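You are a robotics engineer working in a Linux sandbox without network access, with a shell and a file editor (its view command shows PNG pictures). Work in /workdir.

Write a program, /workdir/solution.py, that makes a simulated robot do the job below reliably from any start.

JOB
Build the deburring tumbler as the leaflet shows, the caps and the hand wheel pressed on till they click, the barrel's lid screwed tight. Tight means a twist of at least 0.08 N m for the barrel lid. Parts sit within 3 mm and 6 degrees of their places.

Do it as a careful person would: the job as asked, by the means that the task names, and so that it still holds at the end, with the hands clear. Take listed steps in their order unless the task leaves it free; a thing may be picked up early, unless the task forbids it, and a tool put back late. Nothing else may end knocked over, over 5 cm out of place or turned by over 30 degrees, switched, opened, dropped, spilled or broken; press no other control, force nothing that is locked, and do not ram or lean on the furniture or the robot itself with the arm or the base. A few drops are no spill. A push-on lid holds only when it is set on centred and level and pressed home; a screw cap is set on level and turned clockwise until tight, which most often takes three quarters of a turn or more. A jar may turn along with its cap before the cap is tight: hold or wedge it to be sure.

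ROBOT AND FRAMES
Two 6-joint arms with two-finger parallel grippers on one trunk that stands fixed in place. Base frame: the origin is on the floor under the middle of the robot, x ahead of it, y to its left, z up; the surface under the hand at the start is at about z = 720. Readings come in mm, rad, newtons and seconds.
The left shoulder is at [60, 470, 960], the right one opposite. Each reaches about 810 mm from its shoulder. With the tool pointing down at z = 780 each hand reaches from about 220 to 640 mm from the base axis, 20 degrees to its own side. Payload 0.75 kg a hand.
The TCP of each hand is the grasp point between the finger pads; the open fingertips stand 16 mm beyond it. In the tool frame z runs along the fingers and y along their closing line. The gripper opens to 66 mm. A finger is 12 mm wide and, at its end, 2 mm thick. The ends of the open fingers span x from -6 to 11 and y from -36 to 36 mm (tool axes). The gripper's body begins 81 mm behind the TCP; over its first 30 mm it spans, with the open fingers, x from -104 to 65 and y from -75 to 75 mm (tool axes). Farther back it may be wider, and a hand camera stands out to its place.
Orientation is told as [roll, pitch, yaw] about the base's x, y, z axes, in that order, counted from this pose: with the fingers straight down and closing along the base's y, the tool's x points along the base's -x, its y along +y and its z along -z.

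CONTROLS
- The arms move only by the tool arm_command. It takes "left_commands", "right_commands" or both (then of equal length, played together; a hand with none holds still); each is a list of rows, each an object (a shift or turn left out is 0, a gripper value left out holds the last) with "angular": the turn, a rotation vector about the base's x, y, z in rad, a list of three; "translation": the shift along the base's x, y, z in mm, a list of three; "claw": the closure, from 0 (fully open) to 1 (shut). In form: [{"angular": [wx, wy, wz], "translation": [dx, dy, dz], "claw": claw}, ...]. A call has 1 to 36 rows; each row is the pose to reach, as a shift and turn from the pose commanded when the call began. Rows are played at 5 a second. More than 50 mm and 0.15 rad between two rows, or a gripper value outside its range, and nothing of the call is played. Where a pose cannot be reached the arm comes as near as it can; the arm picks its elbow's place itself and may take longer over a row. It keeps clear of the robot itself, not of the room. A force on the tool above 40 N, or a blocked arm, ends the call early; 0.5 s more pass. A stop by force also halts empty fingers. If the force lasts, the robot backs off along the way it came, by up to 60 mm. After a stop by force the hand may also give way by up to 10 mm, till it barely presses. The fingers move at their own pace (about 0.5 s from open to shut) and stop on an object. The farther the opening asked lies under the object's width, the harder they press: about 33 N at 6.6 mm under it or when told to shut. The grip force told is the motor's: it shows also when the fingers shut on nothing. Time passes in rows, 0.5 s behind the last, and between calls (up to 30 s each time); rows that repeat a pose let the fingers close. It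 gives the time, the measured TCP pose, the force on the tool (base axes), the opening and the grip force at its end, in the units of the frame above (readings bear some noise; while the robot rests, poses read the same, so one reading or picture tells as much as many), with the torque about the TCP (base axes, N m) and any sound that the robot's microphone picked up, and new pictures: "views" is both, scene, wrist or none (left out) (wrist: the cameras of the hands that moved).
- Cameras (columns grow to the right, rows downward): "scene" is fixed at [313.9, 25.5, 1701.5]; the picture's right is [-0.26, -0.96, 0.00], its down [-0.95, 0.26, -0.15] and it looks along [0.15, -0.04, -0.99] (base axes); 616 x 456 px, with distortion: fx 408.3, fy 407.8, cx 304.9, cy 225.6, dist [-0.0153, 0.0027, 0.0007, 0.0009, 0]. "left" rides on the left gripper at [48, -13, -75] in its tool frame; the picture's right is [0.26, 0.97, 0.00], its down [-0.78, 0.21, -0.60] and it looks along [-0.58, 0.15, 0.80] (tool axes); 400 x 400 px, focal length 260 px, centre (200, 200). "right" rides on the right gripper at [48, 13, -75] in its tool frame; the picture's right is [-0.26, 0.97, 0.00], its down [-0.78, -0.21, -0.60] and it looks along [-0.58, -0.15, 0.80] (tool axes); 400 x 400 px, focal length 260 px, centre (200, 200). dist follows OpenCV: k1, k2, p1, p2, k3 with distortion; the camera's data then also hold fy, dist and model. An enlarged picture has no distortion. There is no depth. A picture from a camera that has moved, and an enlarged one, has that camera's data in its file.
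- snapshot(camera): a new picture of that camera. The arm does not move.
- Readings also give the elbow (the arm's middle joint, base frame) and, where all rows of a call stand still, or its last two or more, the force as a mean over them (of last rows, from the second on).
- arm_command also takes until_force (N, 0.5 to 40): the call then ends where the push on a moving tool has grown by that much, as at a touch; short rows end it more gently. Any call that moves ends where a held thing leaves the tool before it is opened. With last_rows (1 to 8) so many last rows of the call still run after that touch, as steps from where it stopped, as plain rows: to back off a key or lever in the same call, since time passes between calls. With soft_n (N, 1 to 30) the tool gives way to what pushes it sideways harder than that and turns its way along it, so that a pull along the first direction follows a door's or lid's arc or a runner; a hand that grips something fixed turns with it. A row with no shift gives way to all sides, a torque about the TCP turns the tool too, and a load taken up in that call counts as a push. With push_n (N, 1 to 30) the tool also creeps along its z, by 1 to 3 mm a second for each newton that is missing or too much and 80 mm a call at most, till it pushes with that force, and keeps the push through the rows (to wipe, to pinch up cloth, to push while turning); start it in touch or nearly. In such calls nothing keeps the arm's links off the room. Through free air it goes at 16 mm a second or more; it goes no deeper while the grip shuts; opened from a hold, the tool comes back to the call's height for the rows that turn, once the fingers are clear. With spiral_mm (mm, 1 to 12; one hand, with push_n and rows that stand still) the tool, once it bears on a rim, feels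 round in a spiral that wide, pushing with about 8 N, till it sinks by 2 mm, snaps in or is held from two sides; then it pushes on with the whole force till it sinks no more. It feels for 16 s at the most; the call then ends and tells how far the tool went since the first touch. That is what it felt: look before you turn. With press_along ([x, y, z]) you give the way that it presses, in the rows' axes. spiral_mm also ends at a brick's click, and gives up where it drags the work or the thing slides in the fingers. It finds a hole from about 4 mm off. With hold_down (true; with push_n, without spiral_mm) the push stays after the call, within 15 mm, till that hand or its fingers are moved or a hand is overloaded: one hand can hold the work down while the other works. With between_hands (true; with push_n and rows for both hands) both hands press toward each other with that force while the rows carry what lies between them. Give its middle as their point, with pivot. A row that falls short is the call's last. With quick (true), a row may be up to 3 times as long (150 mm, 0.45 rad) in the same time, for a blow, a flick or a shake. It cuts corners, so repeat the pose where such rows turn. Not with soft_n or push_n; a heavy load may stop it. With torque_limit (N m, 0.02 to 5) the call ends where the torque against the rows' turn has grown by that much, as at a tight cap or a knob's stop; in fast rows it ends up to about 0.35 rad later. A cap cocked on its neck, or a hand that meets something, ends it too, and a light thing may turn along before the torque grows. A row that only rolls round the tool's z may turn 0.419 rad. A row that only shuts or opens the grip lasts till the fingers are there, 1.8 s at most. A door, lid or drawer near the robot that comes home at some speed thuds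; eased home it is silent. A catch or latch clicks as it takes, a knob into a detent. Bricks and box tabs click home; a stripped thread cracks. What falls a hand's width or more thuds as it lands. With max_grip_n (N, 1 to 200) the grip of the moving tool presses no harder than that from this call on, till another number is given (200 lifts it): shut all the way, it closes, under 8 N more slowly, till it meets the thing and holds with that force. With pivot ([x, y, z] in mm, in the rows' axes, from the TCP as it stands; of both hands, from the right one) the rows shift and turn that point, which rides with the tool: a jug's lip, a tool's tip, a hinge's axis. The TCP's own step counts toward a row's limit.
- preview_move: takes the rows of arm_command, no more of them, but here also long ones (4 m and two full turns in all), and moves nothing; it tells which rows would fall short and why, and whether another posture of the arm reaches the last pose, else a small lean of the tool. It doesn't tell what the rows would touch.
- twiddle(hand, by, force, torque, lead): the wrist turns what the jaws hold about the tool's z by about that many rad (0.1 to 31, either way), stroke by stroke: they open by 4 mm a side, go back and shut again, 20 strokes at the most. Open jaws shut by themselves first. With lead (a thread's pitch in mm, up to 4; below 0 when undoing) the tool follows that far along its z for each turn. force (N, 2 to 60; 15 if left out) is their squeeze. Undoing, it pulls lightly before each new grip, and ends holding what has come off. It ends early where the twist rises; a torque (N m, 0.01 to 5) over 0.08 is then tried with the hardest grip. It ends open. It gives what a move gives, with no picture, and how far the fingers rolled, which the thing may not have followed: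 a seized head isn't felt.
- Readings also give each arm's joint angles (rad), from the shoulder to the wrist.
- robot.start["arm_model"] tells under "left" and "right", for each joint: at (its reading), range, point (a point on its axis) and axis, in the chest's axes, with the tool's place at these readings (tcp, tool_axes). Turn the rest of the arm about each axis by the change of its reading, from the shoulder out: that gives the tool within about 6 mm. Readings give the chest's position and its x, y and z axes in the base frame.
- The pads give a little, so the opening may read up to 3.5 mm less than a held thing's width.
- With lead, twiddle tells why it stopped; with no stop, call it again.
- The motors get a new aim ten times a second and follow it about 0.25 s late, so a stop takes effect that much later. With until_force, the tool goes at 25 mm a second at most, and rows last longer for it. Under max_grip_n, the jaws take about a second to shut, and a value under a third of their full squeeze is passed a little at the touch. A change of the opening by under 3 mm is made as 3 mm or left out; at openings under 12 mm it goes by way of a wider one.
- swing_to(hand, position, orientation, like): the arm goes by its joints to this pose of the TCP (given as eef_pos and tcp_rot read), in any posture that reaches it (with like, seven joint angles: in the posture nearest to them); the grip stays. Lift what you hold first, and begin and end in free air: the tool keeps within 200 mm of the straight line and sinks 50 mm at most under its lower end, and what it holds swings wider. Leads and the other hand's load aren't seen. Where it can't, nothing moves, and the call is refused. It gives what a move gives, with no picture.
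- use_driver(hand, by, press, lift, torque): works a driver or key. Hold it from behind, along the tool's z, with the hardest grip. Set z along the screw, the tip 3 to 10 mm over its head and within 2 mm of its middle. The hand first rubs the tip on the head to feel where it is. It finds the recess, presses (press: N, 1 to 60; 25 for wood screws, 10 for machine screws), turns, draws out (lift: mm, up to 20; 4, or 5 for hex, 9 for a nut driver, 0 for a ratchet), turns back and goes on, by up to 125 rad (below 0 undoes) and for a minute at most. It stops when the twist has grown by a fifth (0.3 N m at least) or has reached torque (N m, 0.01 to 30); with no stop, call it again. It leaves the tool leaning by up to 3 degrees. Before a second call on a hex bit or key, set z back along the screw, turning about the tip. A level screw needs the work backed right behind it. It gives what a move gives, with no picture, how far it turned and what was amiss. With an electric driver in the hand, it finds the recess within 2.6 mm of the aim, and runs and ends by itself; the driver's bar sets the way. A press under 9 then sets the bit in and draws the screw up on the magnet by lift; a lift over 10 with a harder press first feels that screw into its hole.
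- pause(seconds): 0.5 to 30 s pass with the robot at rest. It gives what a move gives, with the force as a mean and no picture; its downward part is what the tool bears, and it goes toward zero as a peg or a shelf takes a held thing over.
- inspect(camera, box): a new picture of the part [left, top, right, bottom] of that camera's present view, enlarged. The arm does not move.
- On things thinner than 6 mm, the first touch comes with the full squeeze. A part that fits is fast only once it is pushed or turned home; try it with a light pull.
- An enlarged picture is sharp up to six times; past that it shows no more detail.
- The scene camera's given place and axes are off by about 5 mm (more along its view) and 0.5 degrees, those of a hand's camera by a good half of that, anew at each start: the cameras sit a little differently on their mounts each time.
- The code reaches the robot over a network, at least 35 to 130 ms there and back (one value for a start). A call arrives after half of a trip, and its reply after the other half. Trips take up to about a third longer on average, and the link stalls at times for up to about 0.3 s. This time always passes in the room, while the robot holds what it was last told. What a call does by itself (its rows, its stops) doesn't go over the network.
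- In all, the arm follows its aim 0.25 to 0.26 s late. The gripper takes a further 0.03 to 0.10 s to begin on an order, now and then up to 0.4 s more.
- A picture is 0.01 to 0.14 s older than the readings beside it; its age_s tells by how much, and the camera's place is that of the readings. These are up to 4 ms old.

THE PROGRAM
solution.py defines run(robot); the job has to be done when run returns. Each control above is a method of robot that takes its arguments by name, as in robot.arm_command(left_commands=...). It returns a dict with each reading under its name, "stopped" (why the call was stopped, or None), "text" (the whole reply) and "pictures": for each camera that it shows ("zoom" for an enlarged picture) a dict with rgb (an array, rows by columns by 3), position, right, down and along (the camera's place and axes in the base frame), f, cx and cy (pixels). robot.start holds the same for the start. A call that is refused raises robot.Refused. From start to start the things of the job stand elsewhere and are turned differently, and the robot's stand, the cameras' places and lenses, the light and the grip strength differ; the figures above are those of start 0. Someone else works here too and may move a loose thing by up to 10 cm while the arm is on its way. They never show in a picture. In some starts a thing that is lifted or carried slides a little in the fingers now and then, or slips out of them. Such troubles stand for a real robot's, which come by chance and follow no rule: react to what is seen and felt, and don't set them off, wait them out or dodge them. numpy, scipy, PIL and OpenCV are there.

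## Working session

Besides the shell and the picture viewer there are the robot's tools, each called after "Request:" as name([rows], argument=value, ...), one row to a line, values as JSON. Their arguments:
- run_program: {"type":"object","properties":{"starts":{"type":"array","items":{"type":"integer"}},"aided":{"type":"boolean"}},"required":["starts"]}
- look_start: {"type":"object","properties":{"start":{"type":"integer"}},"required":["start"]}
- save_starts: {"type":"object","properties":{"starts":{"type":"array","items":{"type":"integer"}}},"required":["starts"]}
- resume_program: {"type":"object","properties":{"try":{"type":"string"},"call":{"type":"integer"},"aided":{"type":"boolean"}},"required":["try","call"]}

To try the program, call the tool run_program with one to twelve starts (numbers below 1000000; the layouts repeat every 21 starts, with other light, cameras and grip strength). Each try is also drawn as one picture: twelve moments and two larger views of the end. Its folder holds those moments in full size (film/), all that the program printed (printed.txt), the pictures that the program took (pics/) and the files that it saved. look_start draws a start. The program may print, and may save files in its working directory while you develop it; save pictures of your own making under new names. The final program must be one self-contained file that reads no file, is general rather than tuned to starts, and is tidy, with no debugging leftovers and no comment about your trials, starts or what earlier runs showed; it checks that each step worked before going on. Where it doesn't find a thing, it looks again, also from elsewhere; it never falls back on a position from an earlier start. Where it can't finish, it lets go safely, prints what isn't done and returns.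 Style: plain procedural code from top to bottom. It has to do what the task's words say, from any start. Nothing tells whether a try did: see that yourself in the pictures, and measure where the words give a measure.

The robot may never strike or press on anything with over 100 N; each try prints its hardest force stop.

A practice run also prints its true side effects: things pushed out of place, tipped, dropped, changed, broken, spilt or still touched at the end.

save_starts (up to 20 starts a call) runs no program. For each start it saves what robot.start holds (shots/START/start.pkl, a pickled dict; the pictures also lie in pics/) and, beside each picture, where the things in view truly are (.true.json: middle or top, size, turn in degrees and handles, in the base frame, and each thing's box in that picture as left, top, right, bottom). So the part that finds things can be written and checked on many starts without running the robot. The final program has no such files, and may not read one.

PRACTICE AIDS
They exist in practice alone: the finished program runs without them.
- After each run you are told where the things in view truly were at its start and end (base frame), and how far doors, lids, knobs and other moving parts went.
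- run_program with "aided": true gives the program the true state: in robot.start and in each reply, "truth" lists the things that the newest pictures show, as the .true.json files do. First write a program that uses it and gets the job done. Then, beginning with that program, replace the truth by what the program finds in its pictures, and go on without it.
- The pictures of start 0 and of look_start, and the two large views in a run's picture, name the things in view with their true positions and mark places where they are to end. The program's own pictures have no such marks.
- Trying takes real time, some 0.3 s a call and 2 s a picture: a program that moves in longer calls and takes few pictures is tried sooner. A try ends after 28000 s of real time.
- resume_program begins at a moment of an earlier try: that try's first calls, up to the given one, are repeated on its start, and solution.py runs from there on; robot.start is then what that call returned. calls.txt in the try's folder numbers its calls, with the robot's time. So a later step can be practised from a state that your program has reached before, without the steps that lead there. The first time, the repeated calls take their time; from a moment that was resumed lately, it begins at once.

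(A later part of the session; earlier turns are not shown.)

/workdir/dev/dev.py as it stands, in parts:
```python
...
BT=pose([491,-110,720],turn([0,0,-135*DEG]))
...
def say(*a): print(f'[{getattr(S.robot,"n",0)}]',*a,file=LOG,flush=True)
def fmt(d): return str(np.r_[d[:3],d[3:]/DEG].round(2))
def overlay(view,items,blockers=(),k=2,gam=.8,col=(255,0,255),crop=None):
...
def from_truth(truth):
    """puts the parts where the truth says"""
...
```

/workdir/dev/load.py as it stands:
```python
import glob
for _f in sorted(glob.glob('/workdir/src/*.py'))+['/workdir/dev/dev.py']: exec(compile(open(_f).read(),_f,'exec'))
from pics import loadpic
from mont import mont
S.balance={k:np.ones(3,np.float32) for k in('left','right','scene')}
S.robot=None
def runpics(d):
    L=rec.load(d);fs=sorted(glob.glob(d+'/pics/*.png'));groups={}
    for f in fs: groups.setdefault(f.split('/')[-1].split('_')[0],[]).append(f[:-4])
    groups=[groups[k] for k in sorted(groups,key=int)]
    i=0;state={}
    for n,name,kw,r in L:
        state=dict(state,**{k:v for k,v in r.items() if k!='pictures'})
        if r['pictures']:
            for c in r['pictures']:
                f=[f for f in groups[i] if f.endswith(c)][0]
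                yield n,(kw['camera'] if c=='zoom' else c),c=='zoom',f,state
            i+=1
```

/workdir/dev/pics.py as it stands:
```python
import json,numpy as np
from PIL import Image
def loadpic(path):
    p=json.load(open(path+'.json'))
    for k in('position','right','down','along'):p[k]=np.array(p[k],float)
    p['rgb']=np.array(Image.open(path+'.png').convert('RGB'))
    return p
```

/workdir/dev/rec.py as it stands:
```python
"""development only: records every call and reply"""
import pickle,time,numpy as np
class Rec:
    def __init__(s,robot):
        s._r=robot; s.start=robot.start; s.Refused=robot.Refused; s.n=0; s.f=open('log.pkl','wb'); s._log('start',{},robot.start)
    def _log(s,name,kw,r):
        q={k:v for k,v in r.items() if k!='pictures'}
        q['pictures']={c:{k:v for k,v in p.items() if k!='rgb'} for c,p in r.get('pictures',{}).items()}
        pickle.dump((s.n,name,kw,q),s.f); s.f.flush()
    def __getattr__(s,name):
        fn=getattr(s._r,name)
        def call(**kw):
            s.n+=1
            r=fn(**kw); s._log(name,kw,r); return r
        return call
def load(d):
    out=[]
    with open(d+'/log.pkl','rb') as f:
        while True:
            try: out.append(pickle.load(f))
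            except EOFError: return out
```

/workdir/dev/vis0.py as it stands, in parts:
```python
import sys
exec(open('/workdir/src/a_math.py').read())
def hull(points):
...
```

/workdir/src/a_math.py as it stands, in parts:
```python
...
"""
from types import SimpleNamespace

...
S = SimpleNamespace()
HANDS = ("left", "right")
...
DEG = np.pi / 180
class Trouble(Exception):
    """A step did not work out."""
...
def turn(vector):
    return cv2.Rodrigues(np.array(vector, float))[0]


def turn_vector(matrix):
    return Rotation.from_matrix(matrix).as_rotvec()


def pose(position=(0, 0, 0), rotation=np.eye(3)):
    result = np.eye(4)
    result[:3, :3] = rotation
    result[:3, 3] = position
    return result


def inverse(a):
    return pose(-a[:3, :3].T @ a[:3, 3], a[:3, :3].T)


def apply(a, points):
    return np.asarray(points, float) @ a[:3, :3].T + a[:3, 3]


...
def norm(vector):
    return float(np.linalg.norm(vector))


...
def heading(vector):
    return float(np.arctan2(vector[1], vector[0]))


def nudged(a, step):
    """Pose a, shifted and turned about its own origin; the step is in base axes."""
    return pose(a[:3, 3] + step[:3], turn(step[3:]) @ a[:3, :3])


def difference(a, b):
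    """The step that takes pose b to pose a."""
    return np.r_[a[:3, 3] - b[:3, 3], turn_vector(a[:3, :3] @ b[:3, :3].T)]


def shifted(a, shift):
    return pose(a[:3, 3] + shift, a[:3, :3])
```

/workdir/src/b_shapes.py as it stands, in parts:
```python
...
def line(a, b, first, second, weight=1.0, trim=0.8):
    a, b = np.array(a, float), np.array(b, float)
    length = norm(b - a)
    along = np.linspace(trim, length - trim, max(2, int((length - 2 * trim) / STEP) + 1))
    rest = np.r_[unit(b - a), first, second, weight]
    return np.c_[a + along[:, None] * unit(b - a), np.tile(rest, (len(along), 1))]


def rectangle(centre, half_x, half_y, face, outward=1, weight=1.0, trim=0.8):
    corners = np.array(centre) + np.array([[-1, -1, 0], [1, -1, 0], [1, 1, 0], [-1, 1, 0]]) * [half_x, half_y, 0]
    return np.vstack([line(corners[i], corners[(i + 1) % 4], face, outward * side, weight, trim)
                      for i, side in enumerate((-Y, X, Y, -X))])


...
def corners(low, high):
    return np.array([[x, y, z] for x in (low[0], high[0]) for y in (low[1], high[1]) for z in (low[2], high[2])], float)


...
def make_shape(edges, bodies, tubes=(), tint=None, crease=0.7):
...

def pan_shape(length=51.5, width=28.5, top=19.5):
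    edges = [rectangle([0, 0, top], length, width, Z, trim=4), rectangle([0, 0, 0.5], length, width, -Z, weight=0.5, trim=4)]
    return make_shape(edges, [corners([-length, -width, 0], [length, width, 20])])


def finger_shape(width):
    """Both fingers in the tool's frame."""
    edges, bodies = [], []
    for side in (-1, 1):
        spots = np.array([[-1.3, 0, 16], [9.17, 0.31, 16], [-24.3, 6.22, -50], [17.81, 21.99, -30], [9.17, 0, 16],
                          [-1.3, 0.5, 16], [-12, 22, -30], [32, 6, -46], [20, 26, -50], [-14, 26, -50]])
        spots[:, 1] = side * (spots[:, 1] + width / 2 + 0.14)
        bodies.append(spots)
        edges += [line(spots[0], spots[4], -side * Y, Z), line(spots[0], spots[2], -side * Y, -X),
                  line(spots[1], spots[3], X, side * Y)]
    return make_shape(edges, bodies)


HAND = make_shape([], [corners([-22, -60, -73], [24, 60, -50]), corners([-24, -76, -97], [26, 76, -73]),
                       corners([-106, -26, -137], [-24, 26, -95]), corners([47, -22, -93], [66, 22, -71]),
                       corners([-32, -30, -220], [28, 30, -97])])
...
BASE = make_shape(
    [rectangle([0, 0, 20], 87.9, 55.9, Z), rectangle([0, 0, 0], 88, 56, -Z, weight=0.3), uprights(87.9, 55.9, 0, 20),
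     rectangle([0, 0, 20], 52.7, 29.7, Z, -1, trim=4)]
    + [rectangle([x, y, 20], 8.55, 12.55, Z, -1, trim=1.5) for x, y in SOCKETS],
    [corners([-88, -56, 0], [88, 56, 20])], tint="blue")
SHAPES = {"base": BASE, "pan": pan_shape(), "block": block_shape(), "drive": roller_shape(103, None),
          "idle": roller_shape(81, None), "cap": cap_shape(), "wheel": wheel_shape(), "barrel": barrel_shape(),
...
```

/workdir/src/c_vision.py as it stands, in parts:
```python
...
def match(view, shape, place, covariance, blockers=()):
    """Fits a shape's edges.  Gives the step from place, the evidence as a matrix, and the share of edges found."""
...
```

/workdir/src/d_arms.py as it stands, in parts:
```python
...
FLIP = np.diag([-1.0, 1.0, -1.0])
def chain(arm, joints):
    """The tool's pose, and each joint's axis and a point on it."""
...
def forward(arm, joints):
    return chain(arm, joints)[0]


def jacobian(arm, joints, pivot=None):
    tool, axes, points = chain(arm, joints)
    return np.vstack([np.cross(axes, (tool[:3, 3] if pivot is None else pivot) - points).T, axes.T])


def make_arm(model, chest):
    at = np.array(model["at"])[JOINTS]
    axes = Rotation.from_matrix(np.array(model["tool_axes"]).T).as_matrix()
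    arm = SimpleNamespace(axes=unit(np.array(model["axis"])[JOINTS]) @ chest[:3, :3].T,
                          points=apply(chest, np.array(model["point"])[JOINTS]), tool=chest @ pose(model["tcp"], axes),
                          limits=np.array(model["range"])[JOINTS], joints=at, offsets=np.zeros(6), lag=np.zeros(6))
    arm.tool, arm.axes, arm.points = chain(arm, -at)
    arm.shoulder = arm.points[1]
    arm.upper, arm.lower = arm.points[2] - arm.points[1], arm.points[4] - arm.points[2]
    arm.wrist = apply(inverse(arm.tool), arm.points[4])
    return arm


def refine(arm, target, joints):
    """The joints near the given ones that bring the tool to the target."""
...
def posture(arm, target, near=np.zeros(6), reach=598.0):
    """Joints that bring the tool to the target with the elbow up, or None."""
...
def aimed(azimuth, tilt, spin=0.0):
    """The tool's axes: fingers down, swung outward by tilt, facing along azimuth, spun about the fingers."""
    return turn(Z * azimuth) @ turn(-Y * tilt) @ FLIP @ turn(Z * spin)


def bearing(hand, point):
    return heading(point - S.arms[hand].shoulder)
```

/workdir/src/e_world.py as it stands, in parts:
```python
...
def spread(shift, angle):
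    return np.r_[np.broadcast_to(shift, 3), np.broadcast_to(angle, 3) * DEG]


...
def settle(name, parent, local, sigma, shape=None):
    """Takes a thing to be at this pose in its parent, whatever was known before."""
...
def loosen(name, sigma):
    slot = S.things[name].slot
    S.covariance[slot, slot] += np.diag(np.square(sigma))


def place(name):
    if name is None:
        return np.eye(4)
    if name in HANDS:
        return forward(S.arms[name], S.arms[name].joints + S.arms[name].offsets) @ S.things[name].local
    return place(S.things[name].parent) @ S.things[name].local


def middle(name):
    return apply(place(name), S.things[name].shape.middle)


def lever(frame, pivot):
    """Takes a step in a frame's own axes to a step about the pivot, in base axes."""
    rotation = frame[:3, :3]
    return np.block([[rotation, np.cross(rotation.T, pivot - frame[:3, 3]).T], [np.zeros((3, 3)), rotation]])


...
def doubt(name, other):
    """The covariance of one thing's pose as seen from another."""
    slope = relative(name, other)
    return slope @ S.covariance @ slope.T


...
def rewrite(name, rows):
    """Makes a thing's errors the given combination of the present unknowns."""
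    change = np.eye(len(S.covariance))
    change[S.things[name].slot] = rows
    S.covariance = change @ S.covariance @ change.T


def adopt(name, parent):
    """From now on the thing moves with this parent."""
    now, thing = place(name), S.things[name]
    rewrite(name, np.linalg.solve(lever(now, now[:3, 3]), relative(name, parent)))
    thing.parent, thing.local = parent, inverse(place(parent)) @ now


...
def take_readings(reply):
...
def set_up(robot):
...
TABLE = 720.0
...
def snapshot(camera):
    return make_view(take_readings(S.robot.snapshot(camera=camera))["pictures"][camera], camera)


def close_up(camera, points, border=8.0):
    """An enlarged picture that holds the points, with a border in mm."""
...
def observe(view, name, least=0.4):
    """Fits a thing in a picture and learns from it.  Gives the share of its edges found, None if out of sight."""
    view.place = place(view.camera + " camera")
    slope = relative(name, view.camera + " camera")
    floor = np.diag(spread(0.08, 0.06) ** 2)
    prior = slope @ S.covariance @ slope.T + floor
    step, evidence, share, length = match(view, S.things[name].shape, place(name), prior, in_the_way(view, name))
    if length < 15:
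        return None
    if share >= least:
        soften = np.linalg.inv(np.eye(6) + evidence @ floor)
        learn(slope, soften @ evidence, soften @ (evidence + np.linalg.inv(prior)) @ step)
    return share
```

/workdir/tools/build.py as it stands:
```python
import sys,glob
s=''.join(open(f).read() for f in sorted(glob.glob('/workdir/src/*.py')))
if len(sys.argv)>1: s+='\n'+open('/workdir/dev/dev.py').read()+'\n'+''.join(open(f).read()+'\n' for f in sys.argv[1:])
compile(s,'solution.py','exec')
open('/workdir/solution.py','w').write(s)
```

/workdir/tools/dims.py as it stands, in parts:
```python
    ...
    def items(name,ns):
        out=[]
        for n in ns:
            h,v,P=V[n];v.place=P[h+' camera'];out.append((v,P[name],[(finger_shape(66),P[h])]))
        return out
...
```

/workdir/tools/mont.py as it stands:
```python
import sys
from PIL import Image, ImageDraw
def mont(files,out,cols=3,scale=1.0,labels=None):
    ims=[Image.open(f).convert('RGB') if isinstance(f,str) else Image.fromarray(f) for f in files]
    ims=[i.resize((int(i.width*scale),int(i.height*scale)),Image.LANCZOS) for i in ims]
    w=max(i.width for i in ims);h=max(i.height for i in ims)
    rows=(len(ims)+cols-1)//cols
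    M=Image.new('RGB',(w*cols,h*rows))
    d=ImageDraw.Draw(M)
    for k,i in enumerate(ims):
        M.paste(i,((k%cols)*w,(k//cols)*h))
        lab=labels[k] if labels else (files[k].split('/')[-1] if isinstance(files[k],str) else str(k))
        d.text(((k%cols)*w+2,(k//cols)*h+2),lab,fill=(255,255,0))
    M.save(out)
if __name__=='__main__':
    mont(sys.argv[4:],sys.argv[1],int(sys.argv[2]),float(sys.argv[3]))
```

Request:
run_program(starts=[2,7], aided=true)

```text
start 2: the program ran to its end; ended at 443 s after 184 calls; force stops 0; side effects: none; picture: runs/010_start2/film.png
truly, at the start (base frame, mm): chip pan middle [447.0, 34.0, 730.0], turned -132.0 degrees; bearing block middle [553.0, 174.0, 743.0], turned -95.0 degrees; bearing block middle [511.0, 107.0, 743.0], turned -152.0 degrees; bearing block middle [602.0, 86.0, 743.0], turned -123.0 degrees; bearing block middle [557.0, 53.0, 743.0], turned -154.0 degrees; drive roller middle [624.0, -113.0, 740.0], turned 134.0 degrees; idle roller middle [667.0, -142.0, 740.0], turned 134.0 degrees; tumbler barrel middle [611.0, -21.0, 769.0], turned 23.0 degrees; bearing cap middle [249.0, -185.0, 726.0], turned -130.0 degrees; bearing cap middle [268.0, -125.0, 726.0], turned -130.0 degrees; bearing cap middle [352.0, -59.0, 726.0], turned -165.0 degrees; bearing cap middle [305.0, -105.0, 726.0], turned -134.0 degrees; hand wheel middle [350.0, -253.0, 729.0], turned 40.0 degrees; barrel lid middle [439.0, -277.0, 727.0], turned 7.0 degrees; tumbler base middle [491.0, -110.0, 730.0], turned -135.0 degrees; leaflet middle [710.0, -328.0, 853.0], turned -135.0 degrees
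truly, at the end (base frame, mm): chip pan middle [447.0, 34.0, 730.0], turned -132.0 degrees; bearing block middle [553.0, 174.0, 743.0], turned -95.0 degrees; bearing block middle [511.0, 107.0, 743.0], turned -152.0 degrees; bearing block middle [602.0, 86.0, 743.0], turned -123.0 degrees; bearing block middle [557.0, 53.0, 743.0], turned -154.0 degrees; drive roller middle [624.0, -113.0, 740.0], turned 134.0 degrees; idle roller middle [667.0, -142.0, 740.0], turned 134.0 degrees; tumbler barrel middle [611.0, -21.0, 769.0], turned 23.0 degrees; bearing cap middle [249.0, -185.0, 726.0], turned -130.0 degrees; bearing cap middle [268.0, -125.0, 726.0], turned -130.0 degrees; bearing cap middle [352.0, -59.0, 726.0], turned -165.0 degrees; bearing cap middle [305.0, -105.0, 726.0], turned -134.0 degrees; hand wheel middle [350.0, -253.0, 729.0], turned 40.0 degrees; barrel lid middle [439.0, -277.0, 727.0], turned 7.0 degrees

start 7: the program ran to its end; ended at 436 s after 184 calls; force stops 0; side effects: none; picture: runs/010_start7/film.png
truly, at the start (base frame, mm): chip pan middle [427.0, 27.0, 730.0], turned -140.0 degrees; bearing block middle [595.0, 145.0, 743.0], turned -112.0 degrees; bearing block middle [539.0, 115.0, 743.0], turned -132.0 degrees; bearing block middle [637.0, 100.0, 743.0], turned -150.0 degrees; bearing block middle [584.0, 45.0, 743.0], turned -135.0 degrees; drive roller middle [563.0, -203.0, 740.0], turned 149.0 degrees; idle roller middle [611.0, -219.0, 740.0], turned 149.0 degrees; tumbler barrel middle [662.0, -75.0, 769.0], turned 22.0 degrees; bearing cap middle [266.0, -222.0, 726.0], turned -143.0 degrees; bearing cap middle [363.0, -75.0, 726.0], turned -118.0 degrees; bearing cap middle [290.0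, -179.0, 726.0], turned -160.0 degrees; bearing cap middle [331.0, -208.0, 726.0], turned -142.0 degrees; hand wheel middle [375.0, -259.0, 729.0], turned 55.0 degrees; barrel lid middle [400.0, -333.0, 727.0], turned 34.0 degrees; tumbler base middle [491.0, -110.0, 730.0], turned -135.0 degrees; roller rest middle [589.0, -206.0, 731.0], turned -121.0 degrees
truly, at the end (base frame, mm): chip pan middle [427.0, 27.0, 730.0], turned -140.0 degrees; bearing block middle [595.0, 145.0, 743.0], turned -112.0 degrees; bearing block middle [539.0, 115.0, 743.0], turned -132.0 degrees; bearing block middle [637.0, 100.0, 743.0], turned -150.0 degrees; bearing block middle [584.0, 45.0, 743.0], turned -135.0 degrees; drive roller middle [563.0, -203.0, 740.0], turned 149.0 degrees; idle roller middle [611.0, -219.0, 740.0], turned 149.0 degrees; tumbler barrel middle [662.0, -75.0, 769.0], turned 22.0 degrees; bearing cap middle [266.0, -222.0, 726.0], turned -143.0 degrees; bearing cap middle [363.0, -75.0, 726.0], turned -118.0 degrees; bearing cap middle [290.0, -179.0, 726.0], turned -160.0 degrees; bearing cap middle [331.0, -208.0, 726.0], turned -142.0 degrees; hand wheel middle [375.0, -259.0, 729.0], turned 55.0 degrees; barrel lid middle [400.0, -333.0, 727.0], turned 34.0 degrees
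```

```bash
cd /workdir; cat > tools/sys6.py <<'E'
exec(open('/workdir/dev/load.py').read())
np.set_printoptions(precision=1)
def feats(a,q):
    T,ax,pt=chain(a,q);F=[]
    for k,p in ((1,pt[2]),(2,pt[4]),(5,apply(T,[0,0,-100])),(5,apply(T,[-100,0,-100]))):
        f=np.cross(ax,p-pt)[:,2]/1000;f[k+1:]=0;F.append(f)
    F[3]=F[3]-F[2];F[2]=F[2]-F[1];F[1]=F[1]-F[0]
    return np.array(F).T
for d in('runs/010_start2','runs/010_start7'):
    out,arms=pickle.load(open(d+'/sys.pkl','rb'))
    for h in HANDS:
        O=[o for o in out if o[0]==h and not o[7]];a=arms[h]
        E=np.array([o[2]-o[3] for o in O])*1000;DQ=np.array([o[4] for o in O])*1000;F=np.array([feats(a,o[3]) for o in O])
        print(d,h,len(O))
        for j in range(6):
            m=abs(DQ[:,j])>8;s=np.sign(DQ[m,j])
            cols=[[],[0,1,2],[1,2],[2,3],[2,3],[3]][j]
            A=np.c_[np.ones(m.sum()),s,F[m,j][:,cols]]
            r=least_squares(lambda x:A@x-E[m,j],np.zeros(A.shape[1]),loss='soft_l1',f_scale=2);x=r.x
            g=abs(A[:,2:]@x[2:]);A2=np.c_[A,s*g];r2=least_squares(lambda x:A2@x-E[m,j],np.zeros(A2.shape[1]),loss='soft_l1',f_scale=2)
            print('  ',j,m.sum(),x,'res',r.fun.std().round(1),(np.median(abs(r.fun))*1.48).round(1),'| band',r2.x[1].round(1),round(r2.x[-1],2),(np.median(abs(r2.fun))*1.48).round(1))
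E
python3 tools/sys6.py
```

```text
runs/010_start2 left 90
   0 88 [0.2 3. ] res 1.7 1.8 | band 3.0 0.0 1.8
   1 87 [-14.5  15.5  61.2 -27.8  15. ] res 3.3 3.1 | band 11.6 0.74 2.8
   2 90 [10.   8.2 67.4 18.2] res 4.8 4.2 | band -1.1 0.49 4.0
   3 87 [  0.2   3.1 181.6  12.9] res 4.2 3.2 | band 2.7 0.34 3.2
   4 90 [ -0.9   4.8  12.9 -14.9] res 3.6 3.6 | band 4.5 0.43 3.6
   5 90 [-0.1  3.9 -9.5] res 5.1 4.9 | band 4.5 -4.14 4.8
runs/010_start2 right 90
   0 89 [-0.3  2.3] res 1.5 1.3 | band 2.3 0.0 1.3
   1 87 [-7.2 13.6 42.3  8.6 14.2] res 3.3 3.4 | band 5.2 0.92 2.2
   2 90 [-4.8  7.1 15.7 -7.9] res 4.3 3.8 | band 4.3 0.71 4.0
   3 85 [   1.2    2.5 -118.1   -6.2] res 3.5 2.8 | band 3.4 -1.84 2.4
   4 89 [ 0.6  3.1 50.9 -1.5] res 4.1 3.5 | band 1.7 0.86 3.8
   5 90 [ -1.    2.8 -10.6] res 4.3 3.2 | band 2.2 4.99 3.6
runs/010_start7 left 90
   0 88 [0.1 1.8] res 1.9 1.8 | band 1.8 0.0 1.8
   1 88 [-9.9 15.  49.2 -3.8  5.5] res 3.1 3.3 | band 8.3 0.75 2.1
   2 89 [15.7  8.  90.8 37.1] res 4.9 3.7 | band 3.8 0.16 3.5
   3 87 [ 0.8  2.9 58.1  1.1] res 4.2 3.1 | band 2.5 1.7 2.9
   4 90 [ 1.6  4.6 21.7 14.1] res 4.0 3.9 | band 5.2 -0.4 3.9
   5 90 [-0.1  3.   8.7] res 5.1 4.0 | band 4.0 -10.87 4.1
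runs/010_start7 right 90
   0 88 [0.  2.5] res 1.7 1.9 | band 2.5 0.0 1.9
   1 89 [-9.  13.9 50.  -1.8 17.8] res 3.5 3.4 | band 7.8 0.74 2.5
   2 90 [ -7.2   8.4   3.4 -16.1] res 4.9 4.0 | band 8.4 0.04 4.0
   3 86 [ -0.2   3.   -9.  -11.1] res 4.9 3.0 | band 3.5 -0.95 3.0
   4 89 [ 0.9  5.2 51.3 16.7] res 3.8 3.7 | band 5.7 -0.32 3.7
   5 90 [ 0.5  3.1 -2.3] res 6.0 4.5 | band 4.0 -31.0 4.3
```

```bash
cd /workdir; cat > tools/sys7.py <<'E'
exec(open('/workdir/dev/load.py').read())
np.set_printoptions(precision=1)
E=[];DQ=[];XE=[];XW=[];JJ=[]
for d in('runs/010_start2','runs/010_start7'):
    out,arms=pickle.load(open(d+'/sys.pkl','rb'))
    for o in out:
        a=arms[o[0]];T,ax,pt=chain(a,o[3]);E.append((o[2]-o[3])*1000);DQ.append(o[4]*1000);XE.append(np.sin(o[3][1]+.196));XW.append(norm((pt[4]-pt[1])[:2])/1000);JJ.append(jacobian(a,o[3]))
E,DQ,XE,XW,JJ=map(np.array,(E,DQ,XE,XW,JJ));R=np.zeros_like(E)
for j in range(6):
    for s in(1,-1):
        m=DQ[:,j]*s>0;A=np.c_[np.ones(m.sum()),XE[m]]
        r=least_squares(lambda x:A@x-E[m,j],np.zeros(2),loss='soft_l1',f_scale=2);R[m,j]=-r.fun
        print(j,s,r.x,(np.median(abs(r.fun))*1.48).round(1),np.median(E[m,j]).round(1))
np.set_printoptions(precision=2)
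print(np.corrcoef(R.T));C=np.einsum('nij,nj->ni',JJ,R/1000);print(np.median(abs(C),0)*1.48*[1,1,1,1000,1000,1000])
import rec
T=pickle.load(open('truth0.pkl','rb'))
for k in T:
    for t in T[k]:
        if t['name']=='leaflet' and t['size'][0]>400: print(k,apply(inverse(BT),t['centre']),t['yaw'],t['size'],end=' | ')
E
python3 tools/sys7.py
```

```text
0 1 [2.3 0. ] 1.9 2.3
0 -1 [-2.8  0.6] 1.5 -2.4
1 1 [-1.8 -3.6] 2.5 -4.2
1 -1 [-17.8 -25.5] 2.8 -32.8
2 1 [ 1.2 -3.7] 3.3 -1.1
2 -1 [-12.   -8.2] 4.5 -17.0
3 1 [2.7 1.1] 3.5 3.2
3 -1 [-3.1  1.5] 3.0 -2.1
4 1 [0.  7.1] 3.8 4.9
4 -1 [-6.1  2.6] 3.9 -4.8
5 1 [ 3.1 -0.3] 4.3 3.0
5 -1 [-3.3 -0.1] 4.1 -3.1
[[ 1.    0.11 -0.03 -0.52  0.01  0.6 ]
 [ 0.11  1.   -0.69 -0.04  0.56  0.02]
 [-0.03 -0.69  1.   -0.03 -0.71  0.04]
 [-0.52 -0.04 -0.03  1.    0.03 -0.81]
 [ 0.01  0.56 -0.71  0.03  1.   -0.04]
 [ 0.6   0.02  0.04 -0.81 -0.04  1.  ]]
[0.75 0.73 0.83 3.06 3.06 2.54]
0 [ -0.71 309.01 133.  ] -135.0 [420.0, 193.0, 265.0] | 1 [ 31.11 282.84 133.  ] -137.0 [420.0, 193.0, 265.0] | 2 [ -0.71 309.01 133.  ] -135.0 [420.0, 193.0, 265.0] | 4 [  2.12 301.93 133.  ] -136.0 [420.0, 193.0, 265.0] | 10 [ -0.71 309.01 133.  ] -135.0 [420.0, 193.0, 265.0] | 13 [ -0.71 309.01 133.  ] -135.0 [420.0, 193.0, 265.0] | 16 [ 20.51 303.35 133.  ] -135.0 [420.0, 193.0, 265.0] | 
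```

```bash
cd /workdir; cat > src/f_motion.py <<'E'

# ---------------------------------------------------------------- moving
# A joint moves only when its aim leads it by its friction's worth, so each aim is set ahead by that much.

def slack(joints):
    """The middle and the half width of the range of leads under which each joint stands still."""
    load = np.sin(joints[1] + 0.2)
    high = np.array([2.4, -2 - 3.6 * load, 1 - 3.7 * load, 3, 1 + 6 * load, 3]) * 1e-3
    low = np.array([-2.4, -18 - 25.5 * load, -12 - 8 * load, -2.5, -5, -3]) * 1e-3
    return (high + low) / 2, (high - low) / 2


def joints_for(hand, target, near=None):
    """The readings at which the hand truly is at the target."""
    arm = S.arms[hand]
    flange = target @ inverse(S.things[hand].local)
    joints = posture(arm, flange, arm.joints if near is None else near, 602.0)
    if joints is None:
        raise Trouble(f"the {hand} arm cannot reach {np.round(target[:3, 3])}")
    return refine(arm, flange, joints) - arm.offsets


def command(aims, claw=None, **options):
    """Plays a list of joint aims for each hand that is given."""
    for hand, path in aims.items():
        start = forward(S.arms[hand], S.arms[hand].aim)
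        steps = [difference(forward(S.arms[hand], joints), start) for joints in path]
        options[hand + "_commands"] = [dict(translation=step[:3].tolist(), angular=step[3:].tolist(),
                                            **({} if claw is None else {"claw": claw})) for step in steps]
    reply = take_readings(S.robot.arm_command(**options))
    for hand, path in aims.items():
        arm = S.arms[hand]
        arm.aim = path[-1]
        if reply["stopped"] or "push_n" in options:
            arm.aim, arm.in_step = arm.joints + slack(arm.joints)[0], False
    return reply


def take_aim(hand):
    """Makes the commanded pose known again, in free air."""
    arm = S.arms[hand]
    if not arm.in_step:
        arm.aim = arm.joints + slack(arm.joints)[0]
        aim = forward(arm, arm.aim)
        take_readings(S.robot.swing_to(hand=hand, position=aim[:3, 3].tolist(), like=S.readings[hand + "_joint angles"],
                                       orientation=Rotation.from_matrix(aim[:3, :3] @ FLIP).as_euler("xyz").tolist()))
        arm.in_step = True


def lead(hand, path):
    """The aims under which the joints follow a path."""
    arm = S.arms[hand]
    centre, band = slack(arm.joints)
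    share, last, aims = np.clip((arm.aim - arm.joints - centre) / band, -1, 1), arm.joints, []
    for joints in path:
        centre, band = slack(joints)
        share = np.clip(share + (joints - last) / 0.0012, -1, 1)
        aims.append(joints + centre + share * band)
        last = joints
    return aims


def paced(hand, path, pace):
    """Points along a joint path, one for each row, that start and stop gently."""
    arm = S.arms[hand]
    path = np.vstack([arm.joints, path])
    poses = [forward(arm, joints) for joints in path]
    steps = np.array([difference(b, a) for a, b in zip(poses, poses[1:])])
    rows = np.r_[0, np.cumsum(np.max([np.linalg.norm(steps[:, :3], axis=1) / pace,
                                      np.linalg.norm(steps[:, 3:], axis=1) / min(0.1, pace / 150),
                                      abs(np.diff(path, axis=0)).max(1) / 0.15], axis=0) + 1e-6)]
    count = int(np.ceil(rows[-1])) + 2
    speed = np.minimum(1.0, np.minimum(np.arange(count) + 1, count - np.arange(count)) / 3)
    marks = np.cumsum(speed) / speed.sum() * rows[-1]
    return np.array([np.interp(marks, rows, column) for column in path.T]).T


def follow(hand, path, pace=30.0, claw=None):
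    """Moves along a joint path, at about pace mm a row."""
    aims = lead(hand, paced(hand, path, pace))
    for part in np.array_split(aims, (len(aims) + 35) // 36):
        reply = command({hand: part}, claw)
        if reply["stopped"]:
            raise Trouble(f"the {hand} arm was stopped: {reply['stopped']}")


def straight(hand, start, end, near):
    """A joint path that takes the tool along a line."""
    step = difference(end, start)
    count = int(max(norm(step[:3]) / 20, norm(step[3:]) / 0.08)) + 1
    path = []
    for share in np.arange(1, count + 1) / count:
        near = joints_for(hand, nudged(start, step * share), near)
        path.append(near)
    return path


def move(hand, target, pace=15.0, claw=None):
    follow(hand, straight(hand, place(hand), target, S.arms[hand].joints), pace, claw)


def trim(hand, target, tolerance=(1.0, 1.0, 1.5), tries=5):
    """Corrects the hand's pose in small steps, each time moving only the joints that are off."""
    arm = S.arms[hand]
    extra = np.zeros(6)
    for _ in range(tries):
        miss = difference(target, place(hand))
        if np.all(abs(miss[:3]) < tolerance) and norm(miss[3:]) < 0.7 * DEG:
            return
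        before, (centre, band) = arm.joints, slack(arm.joints)
        slope = jacobian(arm, arm.joints) / np.r_[np.broadcast_to(tolerance, 3), [0.6 * DEG] * 3][:, None]
        wanted, chosen = miss / np.r_[np.broadcast_to(tolerance, 3), [0.6 * DEG] * 3], np.ones(6, bool)
        for _ in range(6):
            step = np.zeros(6)
            step[chosen] = np.linalg.solve(slope[:, chosen].T @ slope[:, chosen] + 400 * np.eye(chosen.sum()),
                                           slope[:, chosen].T @ wanted)
            least = np.where(chosen, abs(step), 1).argmin()
            if abs(step[least]) > 0.002 or chosen.sum() == 1:
                break
            chosen[least] = False
        command({hand: [before + step + centre + np.sign(step) * (band + extra)]})
        extra = np.where(chosen & (abs(arm.joints - before) < 0.3 * abs(step)), extra + 0.002, 0)


def set_claw(hand, width, **options):
    return command({hand: [S.arms[hand].aim]}, float(np.clip(1 - width / 66, 0, 1)), **options)
E
cat > src/g_room.py <<'E'

# ---------------------------------------------------------------- keeping clear of things

def cloud(shape):
    """Points all over a shape's surface."""
    if not hasattr(shape, "cloud"):
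        points, gap = [], float(np.clip(shape.radius / 12, 3, 9))
        for body in shape.bodies:
            for a, b, c in body[ConvexHull(body).simplices]:
                count = int(max(norm(b - a), norm(c - a), norm(c - b)) / gap) + 1
                u, v = np.nonzero(np.add.outer(np.arange(count + 1), np.arange(count + 1)) <= count)
                points.append(a + np.outer(u, b - a) / count + np.outer(v, c - a) / count)
        points = np.vstack(points)
        shape.cloud = np.vstack([points[np.unique(np.round(points / gap), axis=0, return_index=True)[1]], *shape.bodies])
    return shape.cloud


def carrier(name):
    while name is not None and name not in HANDS:
        name = S.things[name].parent
    return name


def obstacles(hand, ignore=()):
    """Shape, inverse pose and middle of everything that does not move with this hand."""
    return [(thing.shape, inverse(place(name)), middle(name)) for name, thing in S.things.items()
            if thing.shape and carrier(name) != hand and name not in ignore]


def gap_to(points, things, most=40.0):
    """How near the points come to the things, up to a limit."""
    low, high = points.min(0), points.max(0)
    for shape, back, centre in things:
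        if norm(centre - np.clip(centre, low, high)) < shape.radius + most:
            near = points[((points - centre) ** 2).sum(1) < (shape.radius + max(most, 0)) ** 2]
            if len(near):
                local = apply(back, near)
                most = min([most] + [(local @ planes[:, :3].T + planes[:, 3]).max(1).min() for planes in shape.solids])
    return float(most)


def table_top():
    return place("table")[2, 3]


def hand_gaps(tool, width, things):
    """The room around the fingers and around the rest of the hand, in a pose of the tool."""
    fingers, body = apply(tool, cloud(finger_shape(round(width)))), apply(tool, cloud(HAND))
    return gap_to(fingers, things), min(gap_to(body, things), body[:, 2].min() - table_top())


def load_of(hand):
    return [name for name, thing in S.things.items() if thing.shape and carrier(name) == hand and name != hand
            and name != hand + " fingers"]


def travel(hand, target, claw=None, pace=30.0):
    """Goes to a pose in free air, on the lowest arc that keeps clear of everything."""
    take_aim(hand)
    arm = S.arms[hand]
    goal = joints_for(hand, target, np.zeros(6))
    points = np.vstack([cloud(HAND), cloud(finger_shape(round(arm.width))), cloud(finger_shape(66))]
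                       + [apply(inverse(place(hand)) @ place(name), cloud(S.things[name].shape)) for name in load_of(hand)])
    things = obstacles(hand)

    def room(joints):
        moved = apply(forward(arm, joints + arm.offsets), points)
        return min(gap_to(moved, things, 30), moved[:, 2].min() - table_top())

    shares = np.linspace(0, 1, 25)
    onward = np.clip((shares - 0.08) / 0.84, 0, 1)
    needed = np.minimum(22, np.minimum(room(arm.joints) + shares * 100, room(goal) + (1 - shares) * 100) - 3)
    best = None
    for lift in (0, 0.05, 0.1, 0.16, 0.24, 0.34):
        path = arm.joints + np.outer(onward if lift else shares, goal - arm.joints)
        path[:, 1] -= lift * np.sqrt(np.clip(np.minimum(shares, 1 - shares) / 0.25, 0, 1))
        short = max(need - room(joints) for joints, need in zip(path[1:-1], needed[1:-1]))
        if best is None or short < best[0]:
            best = short, path
        if short <= 0:
            break
    if best[0] > 14:
        raise Trouble(f"the {hand} arm has no free way to {np.round(target[:3, 3])}")
    follow(hand, best[1][1:], pace, claw)


def park(hand):
    side = np.sign(S.arms[hand].shoulder[1])
    travel(hand, pose(S.arms[hand].shoulder + [270, -40 * side, 0], aimed(0, 0)))


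def gaze(hand, point, rotation, distance):
    """The tool's pose, with these axes, whose camera looks straight at the point."""
    camera = pose(rotation=rotation) @ S.things[hand + " camera"].local
    return pose(point - camera[:3, 2] * distance - camera[:3, 3], rotation)


def easy_posture(hand, tool, reach=594.0):
    """Joints for a pose well within reach, or None."""
    joints = posture(S.arms[hand], tool, reach=reach)
    if joints is None or abs(joints[4]) < 0.25 or abs(joints[3]) > 1.25 or joints[2] > 2.45:
        return None
    return joints
E
python3 - <<'E'
s=open('/workdir/src/b_shapes.py').read()
s=s.replace("def finger_shape(width):","@lru_cache(maxsize=None)\ndef finger_shape(width):")
s=s.replace('''    edges = [rectangle([0, 0, top], length, width, Z, trim=4), rectangle([0, 0, 0.5], length, width, -Z, weight=0.5, trim=4)]
    return make_shape(edges, [corners([-length, -width, 0], [length, width, 20])])''','''    edges = [rectangle([0, 0, top], length, width, Z, trim=4), rectangle([0, 0, 0.5], length, width, -Z, weight=0.3, trim=4)]
    return make_shape(edges, [corners([-length, -width, 0], [length, width, 20])], crease=0.15)''').replace("top=19.5","top=19.2")
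s=s.replace('''SHAPES = {''','''REST = make_shape([], [corners([x - 5, -45, 0], [x + 5, 45, 22]) for x in (-57, 57)] + [corners([-62, -45, 0], [62, 45, 3])])
LEAFLET = make_shape([], [np.array([[x, y, z] for x in (-210, 210) for y, z in ((0, 0), (150, 265), (193, 0))], float)])
SHAPES = {''')
open('/workdir/src/b_shapes.py','w').write(s)
s=open('/workdir/src/a_math.py').read()
s=s.replace("from types import","from functools import lru_cache\nfrom types import")
open('/workdir/src/a_math.py','w').write(s)
s=open('/workdir/src/d_arms.py').read()
s=s.replace("offsets=np.zeros(6), lag=np.zeros(6))","offsets=np.zeros(6),\n                          aim=at, in_step=False)")
open('/workdir/src/d_arms.py','w').write(s)
s=open('/workdir/src/e_world.py').read()
s=s.replace('''    floor = np.diag(spread(0.08, 0.06) ** 2)
''','''    shape, ray = S.things[name].shape, middle(name) - view.place[:3, 3]
    errors = np.hstack([np.diag(spread(0.08, 0.06 + 3 / shape.radius)), np.r_[ray * 0.12 / shape.radius, 0, 0, 0][:, None]])
    errors = lever(pose(middle(name)), place(name)[:3, 3]) @ errors
    floor = errors @ errors.T
''').replace("match(view, S.things[name].shape, place(name), prior","match(view, shape, place(name), prior")
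s=s.replace('''    prior = slope @ S.covariance @ slope.T + floor
''','''    prior = slope @ S.covariance @ slope.T + floor
''')
open('/workdir/src/e_world.py','w').write(s)
E
cat >> dev/dev.py <<'E'
    for t in truth:
        if t['name']=='leaflet' and t['size'][0]>400:
            R=turn(Z*t['yaw']*DEG);settle('leaflet','table',pose(np.r_[t['centre'][:2],0]-R@Y*96.5,R),spread(1,.1),LEAFLET)
    if 'leaflet' not in S.things: settle('leaflet','table',pose(apply(BT,[10,200,0])-TABLE*Z,BT[:3,:3]),spread(1,.1),LEAFLET)
    a,b=S.things['drive'].local,S.things['idle'].local;c=(a[:3,3]+b[:3,3])/2
    settle('rest','table',pose([c[0],c[1],0],turn(Z*heading(a[:3,2]))),spread(1,.1),REST)
def checkpoint(tag):
    d={k:v for k,v in S.__dict__.items() if k!='robot'}
    for v in S.lenses.values(): v.maps={}
    pickle.dump((S.robot.n,d),open(f'cp_{tag}.pkl','wb'));say('checkpoint',tag)
def restore(robot,path):
    n,d=pickle.load(open(path,'rb'));S.__dict__.update(d);S.robot=robot;robot.n=n
    for name,t in S.things.items():
        k=name.split()[0]
        if k in SHAPES and t.shape: t.shape=SHAPES[k]
_observe=observe
def observe(view,name,*a,**k):
    c=view.camera+' camera';A=place(name);rel=inverse(place(c))@A;sd=np.sqrt(np.diag(doubt(name,c)))
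    sh=_observe(view,name,*a,**k)
    if 'fingers' not in name or (sh or 0)<.7: say('  obs',view.camera,int(view.focal),name,sh and round(sh,2),fmt(difference(place(name),place(c)@rel)),'sd',fmt(sd))
    view.seen=getattr(view,'seen',[])+[name]
    if '/runs/' in os.getcwd():
        if not hasattr(view,'n'): view.n=S.robot.n
        view.place=place(c);Image.fromarray(overlay(view,view.seen,k=2 if view.camera!='scene' else 2)).save(f'o{view.n:04d}.jpg',quality=85)
    return sh
def st(hand,T=None):
    r=S.readings
    return f"{hand} "+(fmt(difference(place(hand),T)) if T is not None else '')+f" F{r[hand+'_contact_force']} w{r[hand+'_grip_width']} g{r[hand+'_grip_force']} t{r['clock']}"
def extra(r): return [l for l in r['text'].split('\n') if not l.startswith(('left_','right_','clock','chest','truth','right joints','left joints')) and l.strip()]
def inbase(name): return fmt(difference(inverse(place('base'))@place(name),np.eye(4)))
E
cat > src/h_handling.py <<'E'

# ---------------------------------------------------------------- picking up and putting down

PAD = np.array([3.9, 0.0, 10.0])
LYING = pose(rotation=np.c_[Z, -Y, X])


def grip_at(point, azimuth, tilt, width, frame=np.eye(4)):
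    """A way to hold a part: the tool's pose in the part's frame, with the pads at the point."""
    rotation = aimed(azimuth, tilt * DEG)
    return SimpleNamespace(tool=inverse(frame) @ pose(point - rotation @ PAD, rotation), width=width, tilt=tilt)


def backed(tool, distance):
    return shifted(tool, -tool[:3, 2] * distance)


def look(camera, names, zoom=False):
    """Takes a picture and fits the named things in it.  Gives each one's share of edges found."""
    view = snapshot(camera)
    if camera in HANDS:
        observe(view, camera + " fingers")
    return {name: observe(view, name) for name in names}


def take(hand, name, grip, opening):
    """Picks a part up, after a last look at it."""
    travel(hand, backed(place(name) @ grip.tool, 45), claw=0.0)
    loosen(name, spread([2, 2, 0], [0, 0, 3]))
    look(hand, [name])
    set_claw(hand, opening)
    trim(hand, backed(place(name) @ grip.tool, 45), 2.0)
    move(hand, place(name) @ grip.tool, 10)
    trim(hand, place(name) @ grip.tool)
    look(hand, [name])
    set_claw(hand, 0)
    hold(hand, name, grip)


def hold(hand, name, grip):
    """The part now rides in the hand, centred and squared by the fingers."""
    adopt(name, hand)
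    thing, ideal = S.things[name], inverse(grip.tool)
    spot = apply(grip.tool, PAD)
    rotation = turn(Y * turn_vector(thing.local[:3, :3] @ ideal[:3, :3].T)[1]) @ ideal[:3, :3]
    thing.local = pose(apply(thing.local, spot) * [1, 0, 1] - rotation @ spot, rotation)
    about_pads = lever(thing.local, PAD)
    rows = np.zeros((6, len(S.covariance)))
    rows[:, thing.slot] = np.linalg.inv(about_pads) @ np.diag([1, 0, 1, 0, 1, 0]) @ about_pads
    rewrite(name, rows)
    shake(name, spread([0.4, 0.2, 0.4], [0.4, 0.7, 0.4]))


def shake(name, sigma):
    """A held part may have moved by this much about the pads, in the tool's axes."""
    thing = S.things[name]
    root = np.linalg.inv(lever(thing.local, PAD)) * sigma
    S.covariance[thing.slot, thing.slot] += root @ root.T


def tool_for(name, goal):
    """The pose of the hand that brings its part to the goal."""
    return goal @ inverse(S.things[name].local)


def calibrate(hand):
    """Learns the arm's and its camera's errors from several views of the base."""
    centre = apply(place("base"), [0, 0, 20])
    for azimuth, spin, distance in ((0, 0, 270), (0.5, 0, 215), (-0.5, 0, 215), (0, 0.3, 200)):
        for tilt in np.arange(0, 0.8, 0.1):
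            tool = gaze(hand, centre, aimed(bearing(hand, centre) + azimuth, tilt, spin), distance)
            if easy_posture(hand, tool, 580) is not None and min(hand_gaps(tool, 66, obstacles(hand))) > 25:
                travel(hand, tool)
                look(hand, ["base"])
                break
E
cat > exp/e3.py <<'E'
def begin(robot):
    set_up(robot);from_truth(robot.start['truth'])
    if 'base' not in S.things: settle('base','table',shifted(BT,-TABLE*Z),spread([.5,.5,.03],[.03,.03,.5]),BASE)
    for h in HANDS: park(h)
    v=close_up('scene',apply(place('base'),corners([-280,-170,0],[260,170,0])))
    for n in ['base']+[n for n in S.things if n.split()[0] in SHAPES and n!='base']: observe(v,n)
    calibrate('left');park('left');calibrate('right')
    for h in HANDS: say('offsets',S.arms[h].offsets/DEG,S.things[h+' camera'].local[:3,3])
def run(robot):
    robot=rec.Rec(robot);begin(robot);checkpoint('cal')
    h='right';g=grip_at([0,0,17],np.pi,10,57)
    take(h,'pan',g,66);say(st(h),S.things['pan'].local[:3,3])
    move(h,shifted(place(h),Z*40));say(st(h));look(h,['pan'])
    goal=place('base')@pose([0,0,20])
    travel(h,tool_for('pan',shifted(goal,Z*25)));say(st(h),inbase('pan'))
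    move(h,tool_for('pan',shifted(goal,Z*5)));trim(h,tool_for('pan',shifted(goal,Z*5)));look(h,['base','pan']);say(st(h),inbase('pan'))
    trim(h,tool_for('pan',place('base')@pose([0,0,24])),.6);say(st(h),inbase('pan'));checkpoint('pan')
    T=tool_for('pan',place('base')@pose([0,0,20]))
    for z in range(0,-30,-3):
        command({h:lead(h,[joints_for(h,shifted(T,Z*z))])});say(z,st(h),inbase('pan'))
    look(h,['base']);say(inbase('pan'))
    T=place(h);command({h:[S.arms[h].joints+slack(S.arms[h].joints)[0]]});set_claw(h,66);adopt('pan','base');move(h,backed(place(h),50));loosen('pan',spread(1,1));look(h,['base','pan']);say(inbase('pan'))
    checkpoint('pan done')
    n=min([k for k in S.things if k.startswith('block')],key=lambda k:norm(place(k)[:3,3]-S.arms[h].shoulder))
    g=grip_at([0,0,34],np.pi,20,24)
    take(h,n,g,36);say(st(h),S.things[n].local[:3,3])
    move(h,shifted(place(h),Z*40));say(st(h));look(h,[n])
    goal=lambda z:tool_for(n,place('base')@pose([72,-21,20+z]))
    travel(h,goal(25));move(h,goal(5));trim(h,goal(5));look(h,['base',n]);say(st(h),inbase(n))
    trim(h,goal(3),.6);say(st(h),inbase(n));checkpoint('block')
    r=command({h:[S.arms[h].aim]*2},push_n=8,spiral_mm=3,press_along=[0,0,-1],views='both');say(st(h),inbase(n),extra(r))
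    look(h,['base']);say(inbase(n))
E
python3 tools/build.py exp/e3.py
```

```text
(no output)
```

Request:
run_program(starts=[1], aided=true)

```text
start 1: the program crashed; ended at 69 s after 61 calls; force stops 0; side effects: none; picture: runs/011_start1/film.png
truly, at the start (base frame, mm): chip pan middle [417.0, -24.0, 730.0], turned -139.0 degrees; bearing block middle [493.0, 60.0, 743.0], turned -160.0 degrees; bearing block middle [559.0, 113.0, 743.0], turned -155.0 degrees; bearing block middle [637.0, 132.0, 743.0], turned -101.0 degrees; bearing block middle [538.0, 42.0, 743.0], turned -110.0 degrees; drive roller middle [602.0, -129.0, 740.0], turned 135.0 degrees; idle roller middle [645.0, -157.0, 740.0], turned 135.0 degrees; tumbler barrel middle [628.0, 3.0, 769.0], turned 65.0 degrees; bearing cap middle [288.0, -267.0, 726.0], turned -162.0 degrees; bearing cap middle [324.0, -89.0, 726.0], turned -145.0 degrees; bearing cap middle [239.0, -137.0, 726.0], turned -129.0 degrees; bearing cap middle [331.0, -206.0, 726.0], turned -167.0 degrees; hand wheel middle [390.0, -230.0, 729.0], turned 65.0 degrees; barrel lid middle [475.0, -296.0, 727.0], turned 62.0 degrees; leaflet middle [669.0, -332.0, 853.0], turned -137.0 degrees; tumbler base middle [491.0, -110.0, 730.0], turned -135.0 degrees
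truly, at the end (base frame, mm): chip pan middle [492.0, -109.0, 740.0], turned -135.0 degrees; bearing block middle [493.0, 60.0, 743.0], turned -160.0 degrees; bearing block middle [559.0, 113.0, 743.0], turned -155.0 degrees; bearing block middle [637.0, 132.0, 743.0], turned -101.0 degrees; bearing block middle [538.0, 42.0, 743.0], turned -110.0 degrees; drive roller middle [602.0, -129.0, 740.0], turned 135.0 degrees; idle roller middle [645.0, -157.0, 740.0], turned 135.0 degrees; tumbler barrel middle [628.0, 3.0, 769.0], turned 65.0 degrees; bearing cap middle [288.0, -267.0, 726.0], turned -162.0 degrees; bearing cap middle [324.0, -89.0, 726.0], turned -145.0 degrees; bearing cap middle [239.0, -137.0, 726.0], turned -129.0 degrees; bearing cap middle [331.0, -206.0, 726.0], turned -167.0 degrees; hand wheel middle [390.0, -230.0, 729.0], turned 65.0 degrees; barrel lid middle [475.0, -296.0, 727.0], turned 62.0 degrees; tumbler base middle [491.0, -110.0, 730.0], turned -135.0 degrees; roller rest middle [627.0, -139.0, 731.0], turned -135.0 degrees
Traceback (most recent call last):
  File "solution.py", line 1123, in run
    take(h,n,g,36);say(st(h),S.things[n].local[:3,3])
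    ~~~~^^^^^^^^^^
  File "solution.py", line 978, in take
    travel(hand, backed(place(name) @ grip.tool, 45), claw=0.0)
    ~~~~~~^^^^^^^^^^^^^^^^^^^^^^^^^^^^^^^^^^^^^^^^^^^^^^^^^^^^^
  File "solution.py", line 908, in travel
    goal = joints_for(hand, target, np.zeros(6))
  File "solution.py", line 740, in joints_for
    raise Trouble(f"the {hand} arm cannot reach {np.round(target[:3, 3])}")
<run_path>.Trouble: the right arm cannot reach [479.  55. 808.]
```

```bash
cd /workdir; sed -n '16,$p' runs/011_start1/dev.txt | cut -c1-170
```

```text
[7]   obs left 259 base 0.89 [ 1.18  8.44 -2.73  0.63  0.78  2.2 ] sd [20.6  21.13 24.13  3.33  3.03  3.09]
[9]   obs left 259 base 0.93 [ 0.68 -0.21  0.22 -0.07 -0.04 -0.09] sd [1.27 1.54 1.39 0.36 0.39 0.4 ]
[11]   obs left 259 base 0.92 [0.33 0.25 0.21 0.18 0.13 0.04] sd [1.36 1.15 1.35 0.36 0.33 0.35]
[13]   obs left 259 base 0.93 [-0.61 -0.49 -0.12 -0.02  0.1  -0.03] sd [0.85 0.81 0.82 0.25 0.25 0.26]
[16]   obs right 259 base 0.96 [ 5.91  2.28  1.23 -1.82 -2.65  2.53] sd [20.9  21.06 18.61  3.06  3.11  3.28]
[18]   obs right 259 base 0.94 [ 0.85 -0.8   0.09 -0.04 -0.36  0.03] sd [1.16 1.14 1.14 0.36 0.4  0.31]
[20]   obs right 259 base 0.89 [ 0.12 -0.2  -0.26 -0.14  0.01  0.05] sd [1.13 1.21 1.04 0.35 0.37 0.31]
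[22]   obs right 259 base 0.91 [ 0.31 -0.28  0.19  0.   -0.07  0.06] sd [0.68 0.71 0.66 0.23 0.24 0.22]
[22] offsets [ 0.13 -0.15  0.39  0.09 -1.18 -2.09] [ 44.01 -14.69 -71.17]
[22] offsets [-1.57 -0.05 -0.31  3.45  1.25 -0.21] [ 48.59  12.94 -73.7 ]
[22] checkpoint cal
[24]   obs right 259 pan 0.63 [ 3.25  0.35 -0.85  0.06 -0.06 -0.14] sd [2.19 2.2  0.71 0.24 0.25 3.05]
[33]   obs right 259 pan 0.52 [ 0.03 -0.08 -0.22 -0.    0.02  0.11] sd [0.64 0.62 0.7  0.26 0.27 0.36]
[34] right  F[5.8, 7.0, -0.6] w55.9 g33.3 t47.2 [ 6.69  0.   26.12]
[35] right  F[5.3, 7.8, -5.8] w55.9 g33.6 t48.7
[36]   obs right 259 pan 0.57 [ 0.03  0.26 -1.07  0.47 -0.31 -0.45] sd [0.56 0.5  0.55 0.58 0.62 0.44]
[37] right  F[1.2, 1.3, 2.8] w55.9 g33.0 t51.2 [ 0.32  1.09 43.38  0.01  0.03 -0.2 ]
[41]   obs right 259 base 0.98 [ 0.79 -0.88  0.66 -0.16 -0.21 -0.1 ] sd [0.85 0.87 0.74 0.28 0.29 0.29]
[41]   obs right 259 pan 0.61 [-0.04  0.04 -0.25  0.03  0.05  0.12] sd [0.46 0.43 0.38 0.47 0.51 0.27]
[41] right  F[3.9, 4.2, -1.7] w55.9 g33.8 t54.0 [ 0.44 -1.2  22.69 -0.23 -0.16  0.17]
[46] right  F[-4.1, -3.5, -2.4] w55.9 g32.9 t58.2 [ 0.13 -0.32 24.68 -0.1  -0.16 -0.01]
[46] checkpoint pan
[47] 0 right  F[1.1, 0.4, 3.9] w55.9 g33.0 t59.0 [ 0.02  1.16 19.1   0.22  0.13 -0.01]
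[48] -3 right  F[-4.7, -3.6, 3.0] w55.9 g33.2 t59.7 [-1.31  0.62 18.06  0.05 -0.09  0.05]
[49] -6 right  F[2.2, 0.6, 2.7] w55.9 g32.6 t60.5 [-1.24 -0.04 13.27 -0.15  0.24 -0.2 ]
[50] -9 right  F[2.7, 2.0, 3.6] w55.9 g32.9 t61.2 [-1.31  0.03 10.96 -0.14  0.35 -0.22]
[51] -12 right  F[-5.1, -3.5, 4.5] w55.9 g33.0 t62.0 [-1.12 -0.09 10.    0.1   0.34 -0.39]
[52] -15 right  F[-8.8, -8.3, 9.9] w55.9 g33.1 t62.8 [-2.37  0.23  8.96 -0.02  0.37  0.21]
[53] -18 right  F[-0.4, 0.9, 15.9] w55.9 g33.0 t63.5 [-2.53  0.35  8.75 -0.02  0.55  0.25]
[54] -21 right  F[-4.0, -4.5, 19.1] w55.9 g32.4 t64.3 [-2.66  0.45  8.74 -0.02  0.67  0.24]
[55] -24 right  F[-16.9, -14.8, 23.0] w55.9 g32.6 t65.0 [-2.8   0.46  8.64 -0.02  0.66  0.13]
[56] -27 right  F[-15.8, -14.4, 26.5] w55.9 g32.4 t65.8 [-2.83  0.51  8.64 -0.02  0.6   0.02]
[57]   obs right 259 base 0.99 [ 0.5  -0.79 -0.44 -0.05 -0.06  0.01] sd [0.55 0.55 0.52 0.22 0.22 0.22]
[57] [-3.04 -0.39  9.07 -0.09  0.59  0.01]
[61]   obs right 259 base 0.98 [-0.71  0.07  0.25  0.02  0.06  0.05] sd [0.57 0.55 0.47 0.21 0.2  0.2 ]
[61]   obs right 259 pan 0.93 [-0.16 -0.17 -1.57 -0.4   0.91  0.79] sd [1.13 1.11 1.08 1.1  1.11 1.03]
[61] [-3.57 -0.32  8.37 -0.42 -0.24  0.64]
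[61] checkpoint pan done
```

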